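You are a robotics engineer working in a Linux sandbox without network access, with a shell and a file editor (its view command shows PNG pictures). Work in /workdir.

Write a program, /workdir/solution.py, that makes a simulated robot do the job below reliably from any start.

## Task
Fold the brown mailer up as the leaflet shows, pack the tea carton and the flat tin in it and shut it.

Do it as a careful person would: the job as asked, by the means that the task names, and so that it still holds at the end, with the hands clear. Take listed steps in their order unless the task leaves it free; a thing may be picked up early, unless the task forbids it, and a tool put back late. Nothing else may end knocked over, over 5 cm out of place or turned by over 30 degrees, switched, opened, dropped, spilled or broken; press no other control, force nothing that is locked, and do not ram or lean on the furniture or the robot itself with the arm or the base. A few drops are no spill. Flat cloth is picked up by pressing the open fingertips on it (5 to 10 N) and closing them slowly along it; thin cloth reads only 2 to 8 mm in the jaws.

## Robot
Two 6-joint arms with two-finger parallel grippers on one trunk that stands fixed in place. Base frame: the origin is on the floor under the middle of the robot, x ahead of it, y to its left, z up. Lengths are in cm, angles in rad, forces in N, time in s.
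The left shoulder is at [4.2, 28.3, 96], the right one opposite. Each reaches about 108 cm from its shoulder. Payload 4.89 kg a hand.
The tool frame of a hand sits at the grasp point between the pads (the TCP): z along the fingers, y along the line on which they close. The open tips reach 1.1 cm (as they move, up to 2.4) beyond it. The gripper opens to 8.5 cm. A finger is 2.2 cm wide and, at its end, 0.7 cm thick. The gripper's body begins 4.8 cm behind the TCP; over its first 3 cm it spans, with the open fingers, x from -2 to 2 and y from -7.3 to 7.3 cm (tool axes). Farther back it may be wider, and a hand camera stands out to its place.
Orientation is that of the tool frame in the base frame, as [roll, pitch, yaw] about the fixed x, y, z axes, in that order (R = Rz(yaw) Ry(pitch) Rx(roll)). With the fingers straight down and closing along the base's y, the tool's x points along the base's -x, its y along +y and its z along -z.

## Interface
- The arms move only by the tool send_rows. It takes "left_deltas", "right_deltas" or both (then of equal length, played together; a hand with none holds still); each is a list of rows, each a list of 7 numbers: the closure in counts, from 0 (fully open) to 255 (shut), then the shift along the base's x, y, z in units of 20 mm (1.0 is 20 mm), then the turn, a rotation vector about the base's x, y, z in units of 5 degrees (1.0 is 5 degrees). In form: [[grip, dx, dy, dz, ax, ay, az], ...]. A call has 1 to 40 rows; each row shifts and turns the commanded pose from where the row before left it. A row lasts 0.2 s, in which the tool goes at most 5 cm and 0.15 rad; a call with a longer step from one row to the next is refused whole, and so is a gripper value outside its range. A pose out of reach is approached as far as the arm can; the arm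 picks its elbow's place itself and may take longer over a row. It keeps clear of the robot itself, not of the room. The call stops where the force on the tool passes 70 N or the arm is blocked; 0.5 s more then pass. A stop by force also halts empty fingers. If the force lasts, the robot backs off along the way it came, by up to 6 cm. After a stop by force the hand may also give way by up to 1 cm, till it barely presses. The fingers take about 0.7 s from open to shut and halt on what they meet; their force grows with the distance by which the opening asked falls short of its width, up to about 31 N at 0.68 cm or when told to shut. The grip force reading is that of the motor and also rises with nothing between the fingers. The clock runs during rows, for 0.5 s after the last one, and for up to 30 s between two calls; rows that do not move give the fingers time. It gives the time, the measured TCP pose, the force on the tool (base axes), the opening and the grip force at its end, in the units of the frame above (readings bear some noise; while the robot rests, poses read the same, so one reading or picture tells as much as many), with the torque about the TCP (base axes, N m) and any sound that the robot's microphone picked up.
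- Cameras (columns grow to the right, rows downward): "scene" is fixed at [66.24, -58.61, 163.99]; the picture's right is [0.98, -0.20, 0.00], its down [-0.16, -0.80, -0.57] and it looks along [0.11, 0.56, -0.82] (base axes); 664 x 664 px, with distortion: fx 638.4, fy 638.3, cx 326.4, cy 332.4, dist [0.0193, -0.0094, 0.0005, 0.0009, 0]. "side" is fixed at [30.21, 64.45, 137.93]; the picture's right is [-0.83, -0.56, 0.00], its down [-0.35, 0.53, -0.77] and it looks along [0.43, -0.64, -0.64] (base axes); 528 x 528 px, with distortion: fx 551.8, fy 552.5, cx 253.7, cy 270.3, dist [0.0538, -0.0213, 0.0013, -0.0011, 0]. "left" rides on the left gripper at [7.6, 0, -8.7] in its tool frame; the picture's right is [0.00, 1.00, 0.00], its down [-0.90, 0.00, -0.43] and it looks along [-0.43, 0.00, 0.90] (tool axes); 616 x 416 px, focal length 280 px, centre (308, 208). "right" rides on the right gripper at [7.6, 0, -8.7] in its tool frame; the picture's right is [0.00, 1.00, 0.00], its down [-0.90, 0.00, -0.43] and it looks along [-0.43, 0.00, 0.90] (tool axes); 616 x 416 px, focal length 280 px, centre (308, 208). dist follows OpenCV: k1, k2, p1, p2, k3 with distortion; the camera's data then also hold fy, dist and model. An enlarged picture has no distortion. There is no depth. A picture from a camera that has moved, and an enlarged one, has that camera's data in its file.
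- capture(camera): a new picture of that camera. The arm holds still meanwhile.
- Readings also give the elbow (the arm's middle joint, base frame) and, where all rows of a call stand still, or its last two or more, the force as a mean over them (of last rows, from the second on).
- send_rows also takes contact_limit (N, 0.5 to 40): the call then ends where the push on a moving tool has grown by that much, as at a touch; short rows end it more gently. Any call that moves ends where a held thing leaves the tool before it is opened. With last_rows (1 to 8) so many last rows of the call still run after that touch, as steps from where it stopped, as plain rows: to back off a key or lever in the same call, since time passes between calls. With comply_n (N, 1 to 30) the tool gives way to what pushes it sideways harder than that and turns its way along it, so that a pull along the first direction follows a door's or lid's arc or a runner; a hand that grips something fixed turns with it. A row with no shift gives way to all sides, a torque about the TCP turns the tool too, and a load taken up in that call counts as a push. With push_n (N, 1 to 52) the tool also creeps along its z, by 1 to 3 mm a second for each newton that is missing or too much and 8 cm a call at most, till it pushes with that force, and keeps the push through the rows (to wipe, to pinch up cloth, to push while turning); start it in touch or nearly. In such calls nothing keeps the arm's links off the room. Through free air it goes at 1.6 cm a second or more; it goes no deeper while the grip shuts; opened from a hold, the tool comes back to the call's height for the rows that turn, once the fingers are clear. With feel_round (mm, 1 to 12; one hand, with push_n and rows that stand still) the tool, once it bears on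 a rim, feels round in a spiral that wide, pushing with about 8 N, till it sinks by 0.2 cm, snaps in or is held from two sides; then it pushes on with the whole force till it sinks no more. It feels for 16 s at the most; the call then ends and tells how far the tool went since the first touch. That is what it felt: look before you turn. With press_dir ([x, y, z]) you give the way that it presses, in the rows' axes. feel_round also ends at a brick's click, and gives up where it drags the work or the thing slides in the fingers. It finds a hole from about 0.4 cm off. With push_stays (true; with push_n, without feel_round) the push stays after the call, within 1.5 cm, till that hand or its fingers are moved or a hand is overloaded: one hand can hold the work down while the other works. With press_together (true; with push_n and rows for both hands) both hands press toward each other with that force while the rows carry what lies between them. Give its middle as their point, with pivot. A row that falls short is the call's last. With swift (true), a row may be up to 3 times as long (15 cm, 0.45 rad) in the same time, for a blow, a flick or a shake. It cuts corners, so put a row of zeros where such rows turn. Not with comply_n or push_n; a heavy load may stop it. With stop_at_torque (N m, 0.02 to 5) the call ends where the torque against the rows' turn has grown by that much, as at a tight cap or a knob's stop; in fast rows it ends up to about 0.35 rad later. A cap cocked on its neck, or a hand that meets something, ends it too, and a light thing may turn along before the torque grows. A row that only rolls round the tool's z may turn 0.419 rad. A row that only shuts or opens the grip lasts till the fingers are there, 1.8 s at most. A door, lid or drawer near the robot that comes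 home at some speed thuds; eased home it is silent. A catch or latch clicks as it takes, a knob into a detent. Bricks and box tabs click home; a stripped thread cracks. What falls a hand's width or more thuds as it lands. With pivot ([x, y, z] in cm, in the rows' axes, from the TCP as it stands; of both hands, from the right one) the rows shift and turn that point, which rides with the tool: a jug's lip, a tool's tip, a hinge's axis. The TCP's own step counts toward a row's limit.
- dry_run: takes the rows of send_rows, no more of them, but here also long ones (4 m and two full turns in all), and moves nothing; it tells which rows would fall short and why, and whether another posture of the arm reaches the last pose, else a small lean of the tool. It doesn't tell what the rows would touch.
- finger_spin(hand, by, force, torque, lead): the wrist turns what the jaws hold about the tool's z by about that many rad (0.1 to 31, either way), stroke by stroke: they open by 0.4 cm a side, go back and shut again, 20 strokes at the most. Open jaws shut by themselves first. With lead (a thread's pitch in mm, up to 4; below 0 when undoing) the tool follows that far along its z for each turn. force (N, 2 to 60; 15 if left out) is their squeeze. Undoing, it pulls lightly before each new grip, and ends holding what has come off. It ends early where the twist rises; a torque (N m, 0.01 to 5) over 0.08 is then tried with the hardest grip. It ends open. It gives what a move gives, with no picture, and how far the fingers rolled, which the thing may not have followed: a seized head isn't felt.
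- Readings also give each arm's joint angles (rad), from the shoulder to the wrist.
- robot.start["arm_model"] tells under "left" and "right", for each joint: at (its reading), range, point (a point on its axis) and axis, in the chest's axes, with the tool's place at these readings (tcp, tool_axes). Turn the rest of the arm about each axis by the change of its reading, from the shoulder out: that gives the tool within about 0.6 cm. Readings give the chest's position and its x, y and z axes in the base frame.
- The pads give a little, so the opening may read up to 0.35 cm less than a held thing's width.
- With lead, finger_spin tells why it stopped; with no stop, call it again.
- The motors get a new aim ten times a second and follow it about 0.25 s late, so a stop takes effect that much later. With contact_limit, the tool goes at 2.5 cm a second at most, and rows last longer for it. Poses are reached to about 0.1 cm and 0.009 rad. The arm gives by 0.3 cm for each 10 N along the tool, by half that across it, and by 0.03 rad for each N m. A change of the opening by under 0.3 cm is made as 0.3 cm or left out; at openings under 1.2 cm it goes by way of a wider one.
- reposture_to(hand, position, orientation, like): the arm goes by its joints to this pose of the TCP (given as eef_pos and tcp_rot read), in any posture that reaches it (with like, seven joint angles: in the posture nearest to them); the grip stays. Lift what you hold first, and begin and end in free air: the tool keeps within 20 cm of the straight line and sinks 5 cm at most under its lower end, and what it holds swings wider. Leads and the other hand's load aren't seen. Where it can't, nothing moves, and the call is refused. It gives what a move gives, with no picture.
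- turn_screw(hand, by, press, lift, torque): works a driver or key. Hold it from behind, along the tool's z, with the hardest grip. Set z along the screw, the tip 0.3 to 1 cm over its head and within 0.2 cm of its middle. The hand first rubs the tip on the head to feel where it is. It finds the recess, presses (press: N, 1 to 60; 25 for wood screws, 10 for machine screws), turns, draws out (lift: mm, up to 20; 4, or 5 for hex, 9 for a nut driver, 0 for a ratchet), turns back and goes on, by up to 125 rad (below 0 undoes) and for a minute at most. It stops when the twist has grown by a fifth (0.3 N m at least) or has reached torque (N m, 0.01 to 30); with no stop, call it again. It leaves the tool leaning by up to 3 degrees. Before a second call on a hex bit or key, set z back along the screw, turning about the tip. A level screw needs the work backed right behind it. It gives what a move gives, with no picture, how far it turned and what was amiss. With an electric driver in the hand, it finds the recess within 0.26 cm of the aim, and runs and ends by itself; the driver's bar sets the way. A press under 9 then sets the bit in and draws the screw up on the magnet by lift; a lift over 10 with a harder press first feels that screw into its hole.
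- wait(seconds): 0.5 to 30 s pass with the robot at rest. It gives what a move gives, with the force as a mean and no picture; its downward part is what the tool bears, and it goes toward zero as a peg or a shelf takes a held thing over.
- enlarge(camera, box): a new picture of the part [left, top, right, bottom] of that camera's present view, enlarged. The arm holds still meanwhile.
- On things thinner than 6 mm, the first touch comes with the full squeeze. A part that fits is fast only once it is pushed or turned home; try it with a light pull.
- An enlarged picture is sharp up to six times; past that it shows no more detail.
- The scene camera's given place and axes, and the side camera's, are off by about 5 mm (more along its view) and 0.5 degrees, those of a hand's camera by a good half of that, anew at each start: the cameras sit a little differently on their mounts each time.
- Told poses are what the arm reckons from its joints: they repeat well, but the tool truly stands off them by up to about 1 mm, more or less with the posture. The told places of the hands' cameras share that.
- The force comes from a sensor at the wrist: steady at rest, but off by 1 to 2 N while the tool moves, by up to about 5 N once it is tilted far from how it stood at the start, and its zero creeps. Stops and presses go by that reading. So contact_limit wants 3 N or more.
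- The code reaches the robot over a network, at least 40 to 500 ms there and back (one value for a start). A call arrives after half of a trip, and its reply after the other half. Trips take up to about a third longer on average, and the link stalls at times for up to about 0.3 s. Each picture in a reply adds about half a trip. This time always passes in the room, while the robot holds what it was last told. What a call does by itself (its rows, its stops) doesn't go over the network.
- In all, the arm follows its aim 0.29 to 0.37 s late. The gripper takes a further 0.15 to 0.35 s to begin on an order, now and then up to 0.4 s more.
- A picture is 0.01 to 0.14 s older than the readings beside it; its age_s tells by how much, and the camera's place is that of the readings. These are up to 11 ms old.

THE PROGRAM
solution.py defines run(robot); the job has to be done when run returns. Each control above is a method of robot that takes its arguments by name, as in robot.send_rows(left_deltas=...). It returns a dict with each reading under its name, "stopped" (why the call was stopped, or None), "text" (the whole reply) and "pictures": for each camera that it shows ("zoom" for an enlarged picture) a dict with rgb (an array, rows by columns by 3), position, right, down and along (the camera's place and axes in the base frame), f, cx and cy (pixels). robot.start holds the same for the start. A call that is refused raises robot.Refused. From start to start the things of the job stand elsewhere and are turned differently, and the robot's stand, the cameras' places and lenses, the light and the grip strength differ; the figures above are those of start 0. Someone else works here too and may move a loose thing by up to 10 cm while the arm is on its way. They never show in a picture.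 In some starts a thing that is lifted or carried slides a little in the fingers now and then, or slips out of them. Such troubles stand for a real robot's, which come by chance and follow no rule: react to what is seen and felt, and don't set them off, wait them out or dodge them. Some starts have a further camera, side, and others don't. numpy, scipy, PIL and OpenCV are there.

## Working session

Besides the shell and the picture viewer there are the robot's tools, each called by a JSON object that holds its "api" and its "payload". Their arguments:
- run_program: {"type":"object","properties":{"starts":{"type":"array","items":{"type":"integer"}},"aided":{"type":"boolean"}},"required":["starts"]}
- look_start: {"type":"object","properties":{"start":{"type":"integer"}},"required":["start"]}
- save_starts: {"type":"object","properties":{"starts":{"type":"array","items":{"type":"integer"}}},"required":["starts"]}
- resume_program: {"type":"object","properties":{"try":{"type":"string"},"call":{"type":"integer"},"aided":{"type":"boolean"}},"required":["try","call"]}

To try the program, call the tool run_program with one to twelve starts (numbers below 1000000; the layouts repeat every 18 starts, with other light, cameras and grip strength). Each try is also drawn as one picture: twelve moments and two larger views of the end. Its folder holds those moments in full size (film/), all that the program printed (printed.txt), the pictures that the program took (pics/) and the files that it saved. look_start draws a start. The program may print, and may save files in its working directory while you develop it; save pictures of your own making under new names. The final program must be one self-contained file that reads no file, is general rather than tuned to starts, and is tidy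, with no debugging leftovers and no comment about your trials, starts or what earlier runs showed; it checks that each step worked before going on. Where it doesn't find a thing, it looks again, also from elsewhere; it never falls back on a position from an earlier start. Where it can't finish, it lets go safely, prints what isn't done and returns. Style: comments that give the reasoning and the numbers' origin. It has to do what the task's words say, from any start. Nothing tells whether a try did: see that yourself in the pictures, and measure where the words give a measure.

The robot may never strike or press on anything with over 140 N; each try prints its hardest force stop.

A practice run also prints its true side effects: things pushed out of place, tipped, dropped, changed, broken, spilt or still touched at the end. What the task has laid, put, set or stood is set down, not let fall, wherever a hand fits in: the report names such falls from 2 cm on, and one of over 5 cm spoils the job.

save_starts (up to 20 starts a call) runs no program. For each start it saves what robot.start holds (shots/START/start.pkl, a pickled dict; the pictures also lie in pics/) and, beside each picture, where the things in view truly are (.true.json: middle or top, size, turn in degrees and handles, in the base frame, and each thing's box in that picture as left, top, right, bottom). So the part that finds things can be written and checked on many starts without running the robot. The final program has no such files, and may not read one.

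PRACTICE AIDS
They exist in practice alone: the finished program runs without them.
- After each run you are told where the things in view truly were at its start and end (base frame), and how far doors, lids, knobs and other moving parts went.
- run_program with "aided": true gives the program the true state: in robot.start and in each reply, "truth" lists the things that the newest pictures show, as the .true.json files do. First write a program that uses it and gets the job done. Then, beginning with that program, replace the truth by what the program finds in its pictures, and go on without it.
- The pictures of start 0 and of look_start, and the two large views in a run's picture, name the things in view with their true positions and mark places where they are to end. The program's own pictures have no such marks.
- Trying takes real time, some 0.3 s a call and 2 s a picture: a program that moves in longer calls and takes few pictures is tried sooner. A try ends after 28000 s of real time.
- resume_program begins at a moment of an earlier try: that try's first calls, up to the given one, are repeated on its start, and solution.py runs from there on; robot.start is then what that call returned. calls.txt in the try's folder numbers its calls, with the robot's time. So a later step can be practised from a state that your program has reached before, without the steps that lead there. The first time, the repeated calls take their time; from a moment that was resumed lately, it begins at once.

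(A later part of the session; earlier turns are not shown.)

{"api": "run_program", "payload": {"starts": [0,2,11,12], "aided": true}}

```text
start 0: the program ran to its end; ended at 283 s after 96 calls; force stops 0; side effects: mailer is still touched; picture: runs/015_start0/film.png
truly, at the start (base frame, cm): brown mailer middle [70.8, -8.4, 74.1], turned -118.0 degrees; tea carton middle [76.5, 32.1, 75.0], turned 114.0 degrees; brown mailer inside top [71.2, -8.6, 74.3], turned -118.0 degrees; flat tin middle [72.8, -36.4, 74.9], turned -150.0 degrees; brown mailer right inner wall middle [61.9, -25.4, 74.1], turned to 0.0 degrees (shut 90.0, open 0.0); brown mailer right wall top middle [63.5, -22.4, 74.1], turned to 0.0 degrees (shut 90.0, open 0.0); brown mailer right outer wall middle [65.1, -19.3, 74.1], turned to -0.0 degrees (shut 90.0, open 0.0); brown mailer right front ear middle [58.0, -14.4, 74.1], turned to -0.0 degrees (shut 90.0, open 0.0); brown mailer left front ear middle [68.4, 5.5, 74.1], turned to -0.0 degrees (shut 90.0, open 0.0); brown mailer right back ear middle [73.2, -22.3, 74.1], turned to 0.0 degrees (shut 90.0, open 0.0); brown mailer left inner wall middle [79.7, 8.6, 74.1], turned to 0.0 degrees (shut 90.0, open 0.0); brown mailer left wall top middle [78.1, 5.5, 74.1], turned to 0.0 degrees (shut 90.0, open 0.0); brown mailer left outer wall middle [76.5, 2.4, 74.1], turned to -0.0 degrees (shut 90.0, open 0.0); brown mailer front wall middle [63.1, -4.4, 74.1], turned to 0.0 degrees (shut 90.0, open 0.0); brown mailer right lid wing middle [81.4, -25.5, 74.1], turned to 0.0 degrees (shut 90.0, open 0.0); brown mailer back wall middle [78.5, -12.4, 74.1], turned to -0.0 degrees (shut 90.0, open 0.0)
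truly, at the end (base frame, cm): brown mailer middle [65.6, 0.5, 74.1], turned -90.0 degrees; tea carton middle [76.5, 32.1, 75.0], turned 114.0 degrees; brown mailer inside top [66.0, 0.5, 74.3], turned -90.0 degrees; flat tin middle [72.8, -36.4, 74.9], turned -150.0 degrees; brown mailer right front ear middle [61.9, -8.4, 77.6], turned to 87.1 degrees (shut 90.0, open 0.0); brown mailer front wall middle [59.4, 0.5, 77.2], turned to 78.9 degrees (shut 90.0, open 0.0); brown mailer left inner wall middle [65.6, 11.0, 81.1], turned to 65.9 degrees (shut 90.0, open 0.0); brown mailer right back ear middle [69.6, -8.4, 77.7], turned to 85.6 degrees (shut 90.0, open 0.0); brown mailer back wall middle [72.0, 0.5, 77.2], turned to 74.0 degrees (shut 90.0, open 0.0); brown mailer right outer wall middle [65.6, -11.7, 74.2], turned to 0.2 degrees (shut 90.0, open 0.0); brown mailer left wall top middle [65.6, 13.7, 79.3], turned to 36.3 degrees (shut 90.0, open 0.0); brown mailer left lid wing middle [74.3, 10.8, 85.4], turned to 0.1 degrees (shut 90.0, open 0.0); brown mailer left front ear middle [61.8, 9.4, 77.6], turned to 87.2 degrees (shut 90.0, open 0.0); brown mailer left back ear middle [69.6, 9.5, 77.7], turned to 85.2 degrees (shut 90.0, open 0.0); brown mailer left outer wall middle [65.6, 11.6, 76.6], turned to 49.9 degrees (shut 90.0, open 0.0); brown mailer right wall top middle [65.6, -15.2, 74.2], turned to -0.4 degrees (shut 90.0, open 0.0)
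truly, parts that move: brown mailer right inner wall turns from 90 (shut) to 0 (open) degrees: 0 at the start, 0 to 0.4 on the way, 0.4 at the end; brown mailer right wall top turns from 90 (shut) to 0 (open) degrees: 0 at the start, -0.4 to 0 on the way, -0.4 at the end; brown mailer right outer wall turns from 90 (shut) to 0 (open) degrees: -0 at the start, -0 to 1.8 on the way, 0.2 at the end; brown mailer right front ear turns from 90 (shut) to 0 (open) degrees: -0 at the start, -7.2 to 151.8 on the way, 87.1 at the end; brown mailer left front ear turns from 90 (shut) to 0 (open) degrees: -0 at the start, -7.2 to 151.8 on the way, 87.2 at the end; brown mailer right back ear turns from 90 (shut) to 0 (open) degrees: 0 at the start, -8.5 to 149.1 on the way, 85.6 at the end; brown mailer left inner wall turns from 90 (shut) to 0 (open) degrees: 0 at the start, 0 to 112.9 on the way, 65.9 at the end; brown mailer left wall top turns from 90 (shut) to 0 (open) degrees: 0 at the start, -0.4 to 72.2 on the way, 36.3 at the end

start 2: the program ran to its end; ended at 253 s after 94 calls; force stops 0; side effects: mailer is still touched; picture: runs/015_start2/film.png
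truly, at the start (base frame, cm): brown mailer middle [38.3, -9.6, 74.1], turned -130.0 degrees; tea carton middle [42.1, 27.8, 75.0], turned 133.0 degrees; brown mailer inside top [38.6, -9.8, 74.3], turned -130.0 degrees; flat tin middle [36.6, -34.6, 74.9], turned -169.0 degrees; brown mailer right lid wing middle [44.9, -28.5, 74.1], turned to 0.0 degrees (shut 90.0, open 0.0); brown mailer tuck flap middle [57.8, -25.9, 74.1], turned to -0.0 degrees (shut 90.0, open 0.0); brown mailer lid middle [51.5, -20.6, 74.1], turned to -0.0 degrees (shut 90.0, open 0.0); brown mailer right back ear middle [37.7, -23.6, 74.1], turned to 0.0 degrees (shut 90.0, open 0.0); brown mailer left inner wall middle [50.6, 5.1, 74.1], turned to 0.0 degrees (shut 90.0, open 0.0); brown mailer back wall middle [45.0, -15.2, 74.1], turned to -0.0 degrees (shut 90.0, open 0.0); mailer leaflet middle [79.3, -3.9, 87.3], turned -93.0 degrees; brown mailer left wall top middle [48.4, 2.5, 74.1], turned to 0.0 degrees (shut 90.0, open 0.0); brown mailer left lid wing middle [58.1, -12.8, 74.1], turned to 0.0 degrees (shut 90.0, open 0.0); brown mailer left outer wall middle [46.2, -0.2, 74.1], turned to -0.0 degrees (shut 90.0, open 0.0); brown mailer right outer wall middle [30.4, -18.9, 74.1], turned to -0.0 degrees (shut 90.0, open 0.0); brown mailer right wall top middle [28.2, -21.6, 74.1], turned to 0.0 degrees (shut 90.0, open 0.0)
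truly, at the end (base frame, cm): brown mailer middle [47.6, -5.0, 74.1], turned -90.0 degrees; tea carton middle [42.1, 27.8, 75.0], turned 133.0 degrees; brown mailer inside top [48.0, -5.0, 74.3], turned -90.0 degrees; flat tin middle [36.6, -34.6, 74.9], turned -169.0 degrees; brown mailer front wall middle [41.4, -5.0, 77.2], turned to 79.0 degrees (shut 90.0, open 0.0); brown mailer left inner wall middle [47.6, 5.5, 81.2], turned to 65.6 degrees (shut 90.0, open 0.0); brown mailer right front ear middle [43.8, -14.1, 77.6], turned to 82.6 degrees (shut 90.0, open 0.0); brown mailer right back ear middle [51.7, -13.9, 77.8], turned to 86.9 degrees (shut 90.0, open 0.0); brown mailer back wall middle [54.1, -5.1, 77.2], turned to 71.8 degrees (shut 90.0, open 0.0); brown mailer left wall top middle [47.6, 8.2, 79.3], turned to 34.2 degrees (shut 90.0, open 0.0); brown mailer right outer wall middle [47.5, -17.3, 74.2], turned to 0.1 degrees (shut 90.0, open 0.0); brown mailer left lid wing middle [56.7, 5.2, 85.3], turned to 0.1 degrees (shut 90.0, open 0.0); brown mailer left front ear middle [43.9, 3.9, 77.6], turned to 85.8 degrees (shut 90.0, open 0.0); brown mailer left back ear middle [51.8, 3.9, 77.8], turned to 86.0 degrees (shut 90.0, open 0.0); brown mailer left outer wall middle [47.6, 6.1, 76.6], turned to 49.5 degrees (shut 90.0, open 0.0); brown mailer lid middle [56.7, -5.1, 85.3], turned to 1.1 degrees (shut 90.0, open 0.0)
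truly, parts that move: brown mailer right lid wing turns from 90 (shut) to 0 (open) degrees: 0 at the start, 0 to 0.7 on the way, 0.6 at the end; brown mailer tuck flap turns from 90 (shut) to 0 (open) degrees: -0 at the start, -0 to 0.8 on the way, 0.8 at the end; brown mailer lid turns from 90 (shut) to 0 (open) degrees: -0 at the start, -0.9 to 6.8 on the way, 1.1 at the end; brown mailer right back ear turns from 90 (shut) to 0 (open) degrees: 0 at the start, -6.5 to 152.5 on the way, 86.9 at the end; brown mailer left inner wall turns from 90 (shut) to 0 (open) degrees: 0 at the start, 0 to 113.6 on the way, 65.6 at the end; brown mailer back wall turns from 90 (shut) to 0 (open) degrees: -0 at the start, -0 to 138.9 on the way, 71.8 at the end; brown mailer left wall top turns from 90 (shut) to 0 (open) degrees: 0 at the start, -0.5 to 70.1 on the way, 34.2 at the end; brown mailer left lid wing turns from 90 (shut) to 0 (open) degrees: 0 at the start, 0 to 0.1 on the way, 0.1 at the end

start 11: the program ran to its end; ended at 256 s after 97 calls; force stops 0; side effects: mailer is still touched; picture: runs/015_start11/film.png
truly, at the start (base frame, cm): brown mailer middle [58.9, -9.8, 74.1], turned -83.0 degrees; tea carton middle [68.1, 33.9, 75.0], turned 32.0 degrees; brown mailer inside top [59.3, -9.7, 74.3], turned -83.0 degrees; flat tin middle [63.4, -38.1, 74.9], turned 90.0 degrees; brown mailer left inner wall middle [56.5, 9.3, 74.1], turned to 0.0 degrees (shut 90.0, open 0.0); brown mailer left wall top middle [56.9, 5.9, 74.1], turned to 0.0 degrees (shut 90.0, open 0.0); brown mailer left back ear middle [66.0, 2.4, 74.1], turned to 0.0 degrees (shut 90.0, open 0.0); brown mailer left outer wall middle [57.4, 2.4, 74.1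], turned to -0.0 degrees (shut 90.0, open 0.0); brown mailer left lid wing middle [74.8, 2.6, 74.1], turned to 0.0 degrees (shut 90.0, open 0.0); brown mailer right inner wall middle [61.3, -28.8, 74.1], turned to 0.0 degrees (shut 90.0, open 0.0); brown mailer left front ear middle [49.0, 0.3, 74.1], turned to -0.0 degrees (shut 90.0, open 0.0); brown mailer right wall top middle [60.9, -25.4, 74.1], turned to 0.0 degrees (shut 90.0, open 0.0); brown mailer right outer wall middle [60.5, -21.9, 74.1], turned to -0.0 degrees (shut 90.0, open 0.0); brown mailer back wall middle [67.6, -8.7, 74.1], turned to -0.0 degrees (shut 90.0, open 0.0); brown mailer right back ear middle [68.8, -19.8, 74.1], turned to 0.0 degrees (shut 90.0, open 0.0); brown mailer right front ear middle [51.8, -21.9, 74.1], turned to -0.0 degrees (shut 90.0, open 0.0)
truly, at the end (base frame, cm): brown mailer middle [56.0, -0.5, 74.1], turned -90.0 degrees; tea carton middle [68.1, 33.9, 75.0], turned 32.0 degrees; brown mailer inside top [56.4, -0.5, 74.3], turned -90.0 degrees; flat tin middle [63.4, -38.1, 74.9], turned 90.0 degrees; brown mailer left front ear middle [52.2, 8.4, 77.6], turned to 84.9 degrees (shut 90.0, open 0.0); brown mailer front wall middle [49.8, -0.5, 77.2], turned to 79.1 degrees (shut 90.0, open 0.0); brown mailer right inner wall middle [56.0, -10.9, 81.1], turned to 66.4 degrees (shut 90.0, open 0.0); brown mailer left back ear middle [59.9, 8.5, 77.7], turned to 84.9 degrees (shut 90.0, open 0.0); brown mailer back wall middle [62.3, -0.5, 77.2], turned to 75.5 degrees (shut 90.0, open 0.0); brown mailer left outer wall middle [55.9, 11.7, 74.2], turned to 0.5 degrees (shut 90.0, open 0.0); brown mailer right lid wing middle [64.4, -10.8, 85.5], turned to 0.1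 degrees (shut 90.0, open 0.0); brown mailer right wall top middle [56.0, -13.6, 79.4], turned to 36.4 degrees (shut 90.0, open 0.0); brown mailer right front ear middle [52.3, -9.4, 77.6], turned to 86.3 degrees (shut 90.0, open 0.0); brown mailer right back ear middle [59.9, -9.5, 77.7], turned to 85.1 degrees (shut 90.0, open 0.0); brown mailer right outer wall middle [56.0, -11.6, 76.6], turned to 50.4 degrees (shut 90.0, open 0.0); brown mailer lid middle [64.3, -0.5, 85.5], turned to 0.8 degrees (shut 90.0, open 0.0)
truly, parts that move: brown mailer left inner wall turns from 90 (shut) to 0 (open) degrees: 0 at the start, 0 to 0.5 on the way, 0.5 at the end; brown mailer left wall top turns from 90 (shut) to 0 (open) degrees: 0 at the start, -0.5 to 0 on the way, -0.5 at the end; brown mailer left back ear turns from 90 (shut) to 0 (open) degrees: 0 at the start, -10.3 to 149.3 on the way, 84.9 at the end; brown mailer left outer wall turns from 90 (shut) to 0 (open) degrees: -0 at the start, -0 to 1.7 on the way, 0.5 at the end; brown mailer left lid wing turns from 90 (shut) to 0 (open) degrees: 0 at the start, 0 to 0 on the way, 0 at the end; brown mailer right inner wall turns from 90 (shut) to 0 (open) degrees: 0 at the start, 0 to 116.2 on the way, 66.4 at the end; brown mailer left front ear turns from 90 (shut) to 0 (open) degrees: -0 at the start, -5.4 to 149.4 on the way, 84.9 at the end; brown mailer right wall top turns from 90 (shut) to 0 (open) degrees: 0 at the start, -0.4 to 74.3 on the way, 36.4 at the end

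start 12: the program ran to its end; ended at 276 s after 97 calls; force stops 0; side effects: mailer is still touched; picture: runs/015_start12/film.png
truly, at the start (base frame, cm): brown mailer middle [34.8, 2.5, 74.1], turned -75.0 degrees; tea carton middle [39.2, 34.6, 75.0], turned -67.0 degrees; brown mailer inside top [35.2, 2.6, 74.3], turned -75.0 degrees; flat tin middle [36.4, -29.6, 74.9], turned -66.0 degrees; brown mailer right back ear middle [45.9, -6.2, 74.1], turned to 0.0 degrees (shut 90.0, open 0.0); brown mailer right inner wall middle [39.7, -16.1, 74.1], turned to 0.0 degrees (shut 90.0, open 0.0); brown mailer right lid wing middle [54.1, -3.1, 74.1], turned to 0.0 degrees (shut 90.0, open 0.0); brown mailer right wall top middle [38.8, -12.7, 74.1], turned to 0.0 degrees (shut 90.0, open 0.0); brown mailer left lid wing middle [48.9, 16.8, 74.1], turned to 0.0 degrees (shut 90.0, open 0.0); brown mailer right outer wall middle [37.9, -9.4, 74.1], turned to -0.0 degrees (shut 90.0, open 0.0); mailer leaflet middle [75.4, 1.7, 87.3], turned -81.0 degrees; brown mailer tuck flap middle [59.4, 9.0, 74.1], turned to -0.0 degrees (shut 90.0, open 0.0); brown mailer lid middle [51.5, 6.9, 74.1], turned to -0.0 degrees (shut 90.0, open 0.0); brown mailer back wall middle [43.2, 4.7, 74.1], turned to -0.0 degrees (shut 90.0, open 0.0); brown mailer right front ear middle [29.4, -10.5, 74.1], turned to -0.0 degrees (shut 90.0, open 0.0); brown mailer left back ear middle [40.2, 15.5, 74.1], turned to 0.0 degrees (shut 90.0, open 0.0)
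truly, at the end (base frame, cm): brown mailer middle [43.8, 1.1, 74.1], turned -89.0 degrees; tea carton middle [39.2, 34.6, 75.0], turned -67.0 degrees; brown mailer inside top [44.2, 1.1, 74.3], turned -89.0 degrees; flat tin middle [36.4, -29.6, 74.9], turned -66.0 degrees; brown mailer left front ear middle [40.0, 10.1, 77.6], turned to 84.7 degrees (shut 90.0, open 0.0); brown mailer front wall middle [37.6, 1.1, 77.2], turned to 79.0 degrees (shut 90.0, open 0.0); brown mailer left back ear middle [47.8, 10.1, 77.8], turned to 85.0 degrees (shut 90.0, open 0.0); brown mailer right inner wall middle [43.9, -9.3, 81.2], turned to 65.5 degrees (shut 90.0, open 0.0); brown mailer back wall middle [50.3, 1.2, 77.2], turned to 72.8 degrees (shut 90.0, open 0.0); brown mailer left outer wall middle [43.7, 13.4, 74.2], turned to 0.6 degrees (shut 90.0, open 0.0); brown mailer right wall top middle [43.9, -12.0, 79.3], turned to 35.7 degrees (shut 90.0, open 0.0); brown mailer right lid wing middle [52.8, -9.1, 85.4], turned to 0.1 degrees (shut 90.0, open 0.0); brown mailer right front ear middle [40.2, -7.8, 77.6], turned to 85.5 degrees (shut 90.0, open 0.0); brown mailer right back ear middle [48.0, -7.8, 77.8], turned to 85.8 degrees (shut 90.0, open 0.0); brown mailer right outer wall middle [43.9, -10.0, 76.6], turned to 50.2 degrees (shut 90.0, open 0.0); brown mailer left wall top middle [43.6, 16.9, 74.2], turned to -0.5 degrees (shut 90.0, open 0.0)
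truly, parts that move: brown mailer right back ear turns from 90 (shut) to 0 (open) degrees: 0 at the start, -8.7 to 149.7 on the way, 85.8 at the end; brown mailer right inner wall turns from 90 (shut) to 0 (open) degrees: 0 at the start, 0 to 112.2 on the way, 65.5 at the end; brown mailer right lid wing turns from 90 (shut) to 0 (open) degrees: 0 at the start, 0 to 0.1 on the way, 0.1 at the end; brown mailer right wall top turns from 90 (shut) to 0 (open) degrees: 0 at the start, -0.5 to 72.4 on the way, 35.7 at the end; brown mailer left lid wing turns from 90 (shut) to 0 (open) degrees: 0 at the start, 0 to 0.1 on the way, 0.1 at the end; brown mailer right outer wall turns from 90 (shut) to 0 (open) degrees: -0 at the start, -0 to 91.1 on the way, 50.2 at the end; brown mailer tuck flap turns from 90 (shut) to 0 (open) degrees: -0 at the start, -0 to 0.9 on the way, 0.8 at the end; brown mailer lid turns from 90 (shut) to 0 (open) degrees: -0 at the start, -0.6 to 6.7 on the way, 1.1 at the end
```

```bash
cd /workdir; sed -E 's/ H\([^)]*\)//; s/ (R|L)(BE|FE)=8[0-9]//g' runs/015_start2/log.txt | tail -n +2 | cut -c1-150; grep -h "TEXT\|STOP\|SHORT" runs/015_start*/log.txt | cut -c1-200 | sort | uniq -c; ls runs/015_start2/pics
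```

```text
12 pry fz=2.1 z=-0.15 k=0.36: tip(-9.3 3.0 0.3) w5.1 F(-8.5 0.8 4.5) box(0.0 0.0 -0.1 0.0) 
21    top: tip(-4.9 3.0 11.8) w5.1 F(-7.4 0.1 4.5) box(1.3 0.0 -0.1 38.0) BW=38 FW=8 LOW=2 ROW=2
23    set: tip(-10.1 3.0 5.2) w5.0 F(0.3 -0.4 0.9) box(0.2 0.1 -0.1 15.0) BW=15 LOW=2 ROW=2
25 under: tip(-6.6 3.0 2.8) w8.5 F(-7.0 -0.1 2.3) box(0.2 0.1 -0.1 14.0) BW=14 LOW=2
28 50: tip(-2.5 3.0 11.4) w5.2 F(-1.2 -1.1 -0.3) box(1.9 0.0 -0.1 48.0) BW=48 FW=5 LOW=3 ROW=3
31 88: tip(5.9 3.0 14.7) w2.4 F(-1.8 -1.3 -0.5) box(5.2 -0.0 -0.1 86.0) BW=85 FW=5 LBE=-3 LOW=3 ROW=2
34 pinch: tip(5.1 3.0 15.1) w0.3 F(-0.8 0.1 0.4) box(5.4 -0.1 -0.1 87.0) BW=87 FW=3
40 98: tip(7.0 3.0 15.0) w0.3 F(-3.1 -1.3 1.4) box(6.2 0.0 -0.1 96.0) BW=96 FW=-3
42 50: tip(-1.5 3.0 12.6) w0.3 F(0.8 -1.8 3.7) box(2.1 -0.0 -0.1 51.0) BW=50 FW=38
STOP stopped in row 10 (right hand): the arm was blocked (arm near the robot's body); the commanded pose is now the measured one
TEXT ['stops so far: 1']
48 down: tip(-5.5 3.1 4.0) w0.3 F(-2.5 0.0 6.7) box(0.1 -0.0 -0.1 0.0) BW=46 FW=89
TEXT ['stops so far: 1']
51 placed: tip(-5.5 3.1 4.0) w0.3 F(-0.7 0.2 4.4) box(0.0 0.0 0.0 0.0) BW=43 FW=90
TEXT ['stops so far: 1']
53 112: tip(-4.1 3.0 3.7) w0.3 F(-0.9 -0.7 2.2) box(0.0 0.0 0.0 0.0) BW=43 FW=112
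TEXT ['stops so far: 1']
TEXT ['stops so far: 1']
TEXT ['stops so far: 1']
TEXT ['stops so far: 1']
TEXT ['stops so far: 1']
63 free: tip(-8.1 3.0 9.6) w3.0 F(-0.4 0.7 0.9) box(0.0 0.0 0.0 0.0) BW=43 FW=63
TEXT ['stops so far: 1']
66 front: tip(-10.2 2.8 2.9) w0.0 F(-0.5 0.3 0.9) box(0.0 0.0 -0.2 0.0) BW=43 FW=63
TEXT ['stops so far: 1']
70 120: tip(-4.3 2.8 4.6) w0.0 F(-2.6 0.3 3.0) box(0.1 -0.0 -0.2 0.0) BW=43 FW=119
TEXT ['stops so far: 1']
72 top: tip(-3.0 2.7 3.4) w0.0 F(-4.8 1.3 9.7) box(0.1 -0.0 -0.2 0.0) BW=43 FW=139 LFE=-4 RFE=-4
TEXT ['stops so far: 1']
85 set: tip(-8.8 2.7 14.3) w0.0 F(-0.2 0.1 -0.7) box(0.1 -0.0 -0.2 0.0) BW=43 FW=83
TEXT ['stops so far: 1']
TEXT ['stops so far: 1']
TEXT ['stops so far: 1']
TEXT ['stops so far: 1']
97 hook: tip(25.5 3.8 12.6) w0.0 F(-0.3 -1.3 -0.2) box(0.0 0.0 0.0 0.0) BW=43 FW=83
TEXT ['stops so far: 1']
100 62: tip(17.7 3.3 17.7) w0.0 F(0.2 -0.3 0.5) box(0.0 0.0 0.0 0.0) BW=60 FW=83
TEXT ['stops so far: 1']
TEXT ['stops so far: 1']
104 138: tip(-7.9 -0.0 13.5) w0.0 F(0.8 -0.0 0.7) box(0.0 0.0 0.0 0.0) BW=133 FW=83 L=7
TEXT ['stops so far: 1']
107 down: tip(3.6 -0.0 4.4) w0.0 F(-0.5 -0.9 1.9) box(0.0 0.0 0.0 0.0) BW=124 FW=83
TEXT ['stops so far: 1']
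109 top: tip(3.1 -0.1 3.1) w0.0 F(1.4 -0.8 7.6) box(0.0 0.0 0.0 0.0) BW=137 FW=83 LBE=-2 RBE=-2
TEXT ['stops so far: 1']
123 set: tip(13.2 20.0 19.0) w0.0 F(-0.6 -0.3 -0.1) box(0.0 0.0 0.0 0.0) BW=80 FW=83
TEXT ['stops so far: 1']
126 back ear: tip(8.9 11.4 1.8) w0.0 F(-1.3 -2.6 0.4) box(0.0 0.0 0.0 0.0) BW=80
TEXT ['stops so far: 1']
129 90: tip(2.6 9.3 1.8) w0.0 F(0.5 -2.4 0.2) box(0.0 0.0 0.0 0.0) BW=80
TEXT ['stops so far: 1']
132 top: tip(3.2 5.9 1.5) w0.0 F(-1.4 -1.5 0.1) box(0.0 0.0 0.0 0.0) BW=72 FW=83 RBE=152
TEXT ['stops so far: 1']
139 set: tip(4.0 19.9 13.7) w0.0 F(-0.6 -3.2 -0.1) box(0.0 0.0 0.0 0.0) BW=72 FW=83
TEXT ['stops so far: 1']
142 front ear: tip(-8.3 11.2 1.6) w0.0 F(-0.5 -1.0 0.2) box(0.0 0.0 0.0 0.0) FW=83
TEXT ['stops so far: 1']
145 90: tip(-1.9 9.5 1.7) w0.0 F(-0.8 -0.5 0.3) box(0.0 0.0 0.0 0.0) FW=84 RFE=90
TEXT ['stops so far: 1']
147 top: tip(-2.5 6.2 1.5) w0.0 F(0.2 -1.8 0.5) box(0.0 0.0 0.0 0.0) BW=72 FW=80 RFE=145
TEXT ['stops so far: 1']
155 set: tip(-3.4 20.0 13.7) w0.0 F(-0.3 -1.7 -0.1) box(0.0 0.0 0.0 0.0) BW=72 FW=80
TEXT ['stops so far: 1']
TEXT ['stops so far: 1']
TEXT ['stops so far: 1']
TEXT ['stops so far: 1']
166 back ear: tip(8.8 11.3 1.5) w0.0 F(1.2 -2.3 2.2) box(0.0 0.0 0.0 0.0) BW=72
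TEXT ['stops so far: 1']
170 90: tip(2.7 9.3 2.1) w0.0 F(1.1 -1.8 2.9) box(0.0 -0.1 0.0 0.0) BW=77
TEXT ['stops so far: 1']
172 top: tip(3.2 5.6 2.0) w0.0 F(-0.1 -1.3 2.4) box(0.0 -0.1 0.0 0.0) BW=70 FW=80 LBE=152
TEXT ['stops so far: 1']
179 set: tip(4.1 19.8 14.0) w0.0 F(1.0 -2.7 2.0) box(0.0 -0.1 0.0 0.0) BW=70 FW=80
TEXT ['stops so far: 1']
182 front ear: tip(-8.7 11.1 1.3) w0.0 F(0.1 -0.4 2.1) box(0.0 -0.1 0.0 0.0) FW=80
TEXT ['stops so far: 1']
185 90: tip(-2.2 9.4 1.9) w0.0 F(-1.1 -1.0 1.3) box(0.0 -0.1 0.0 0.0) FW=83 LFE=90
TEXT ['stops so far: 1']
188 top: tip(-2.9 6.2 1.6) w0.0 F(1.3 -1.5 1.7) box(0.1 -0.1 0.0 0.0) BW=70 FW=80 LFE=150
TEXT ['stops so far: 1']
195 set: tip(-3.8 20.0 13.8) w0.0 F(0.1 -1.7 1.1) box(0.1 -0.1 0.0 0.0) BW=70 FW=80
TEXT ['stops so far: 1']
TEXT ['stops so far: 1']
TEXT ['stops so far: 1']
TEXT ['stops so far: 1']
TEXT ['stops so far: 1']
TEXT ['stops so far: 1']
TEXT ['stops so far: 1']
211 pry fz=10.7 z=0.14 k=0.36: tip(0.1 23.2 -0.1) w0.0 F(-0.1 16.8 0.9) box(-0.1 0.0 -0.2 0.0) BW=70 FW=80
TEXT ['stops so far: 1']
TEXT ['stops so far: 1']
218    top: tip(0.0 18.0 5.3) w0.0 F(0.4 -0.0 0.3) box(-0.1 -0.1 -0.2 0.0) BW=70 FW=80 LIW=25 LWT=53
TEXT ['stops so far: 1']
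221    set: tip(0.0 23.1 4.1) w0.0 F(-0.2 -1.3 0.2) box(-0.1 -0.1 -0.2 0.0) BW=70 FW=80 LIW=11 LWT=27
TEXT ['stops so far: 1']
TEXT ['stops so far: 1']
TEXT ['stops so far: 1']
TEXT ['stops so far: 1']
231 under: tip(-0.4 20.6 0.7) w0.0 F(-0.6 -1.0 0.7) box(0.0 0.0 0.0 0.0) BW=70 FW=80 LIW=11 LWT=28
TEXT ['stops so far: 1']
235 45: tip(-0.4 14.7 8.6) w2.4 F(0.3 -0.4 1.1) box(0.0 0.0 0.0 0.0) BW=70 FW=80 LIW=19 LOW=38 LWT=48
TEXT ['stops so far: 1']
237 91: tip(-0.4 8.1 7.9) w6.6 F(0.2 -1.3 2.2) box(0.0 0.0 0.0 0.0) BW=70 FW=80 LIW=21 LOW=82 LWT=50
TEXT ['stops so far: 1']
238 85: tip(-0.4 7.7 6.1) w6.6 F(1.1 -1.7 3.0) box(0.0 0.0 0.0 0.0) BW=70 FW=80 LIW=23 LOW=79 LWT=70
TEXT ['stops so far: 1']
240 105: tip(-0.4 7.2 5.5) w4.6 F(-0.2 0.1 7.1) box(0.0 0.0 0.0 0.0) BW=70 FW=80 LBE=104 LIW=35 LOW=88 LWT=62
TEXT ['stops so far: 1']
242 135: tip(-0.4 7.4 4.8) w3.2 F(-1.2 -4.1 17.4) box(0.0 0.0 0.0 0.0) BW=71 FW=79 LBE=104 LFE=109 LIW=101 LOW=94 LWT=21
TEXT ['stops so far: 1']
245 165: tip(-0.4 8.0 4.0) w2.5 F(-3.5 -2.2 16.1) box(0.0 0.0 0.0 0.0) BW=71 FW=79 LIW=111 LOW=90 LWT=37
TEXT ['stops so far: 1']
246 180: tip(-0.4 8.0 4.0) w2.5 F(-3.9 -16.6 16.9) box(0.1 0.0 0.0 0.0) BW=71 FW=79 LIW=112 LOW=90 LWT=35
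TEXT ['stops so far: 1']
248 shut: tip(-0.4 8.0 4.0) w2.4 F(-3.7 -16.3 16.9) box(0.1 0.0 0.0 0.0) BW=71 FW=79 LIW=113 LOW=90 LWT=34
TEXT ['stops so far: 1']
249 pushed: tip(-0.4 8.0 4.0) w2.4 F(-7.6 -11.1 31.0) box(0.1 0.0 0.0 0.0) BW=72 FW=79 LIW=114 LOW=90 LWT=35
TEXT ['stops so far: 1']
TEXT ['stops so far: 1']
252 free: tip(-0.4 8.6 11.2) w3.0 F(0.1 -0.3 -0.3) box(0.1 0.1 0.0 0.0) BW=72 FW=79 LIW=66 LOW=50 LWT=34
      1 STOP stopped in row 10 (right hand): the arm was blocked (arm near the robot's body); the commanded pose is now the measured one
      1 STOP stopped in row 2 (right hand): the held thing left the tool; the commanded pose is now the measured one
      1 STOP stopped in row 3 (right hand): the held thing left the tool; the commanded pose is now the measured one
      1 STOP stopped in row 4 (right hand): the held thing left the tool; the commanded pose is now the measured one
      1 STOP stopped in row 6 (left hand): the held thing left the tool; the commanded pose is now the measured one
      1 STOP stopped in row 6 (right hand): the held thing left the tool; the commanded pose is now the measured one
     66 TEXT ['stops so far: 1']
000_left.json
000_left.png
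000_right.json
000_right.png
000_scene.json
000_scene.png
000_side.json
000_side.png
092_zoom.json
092_zoom.png
122_zoom.json
122_zoom.png
```

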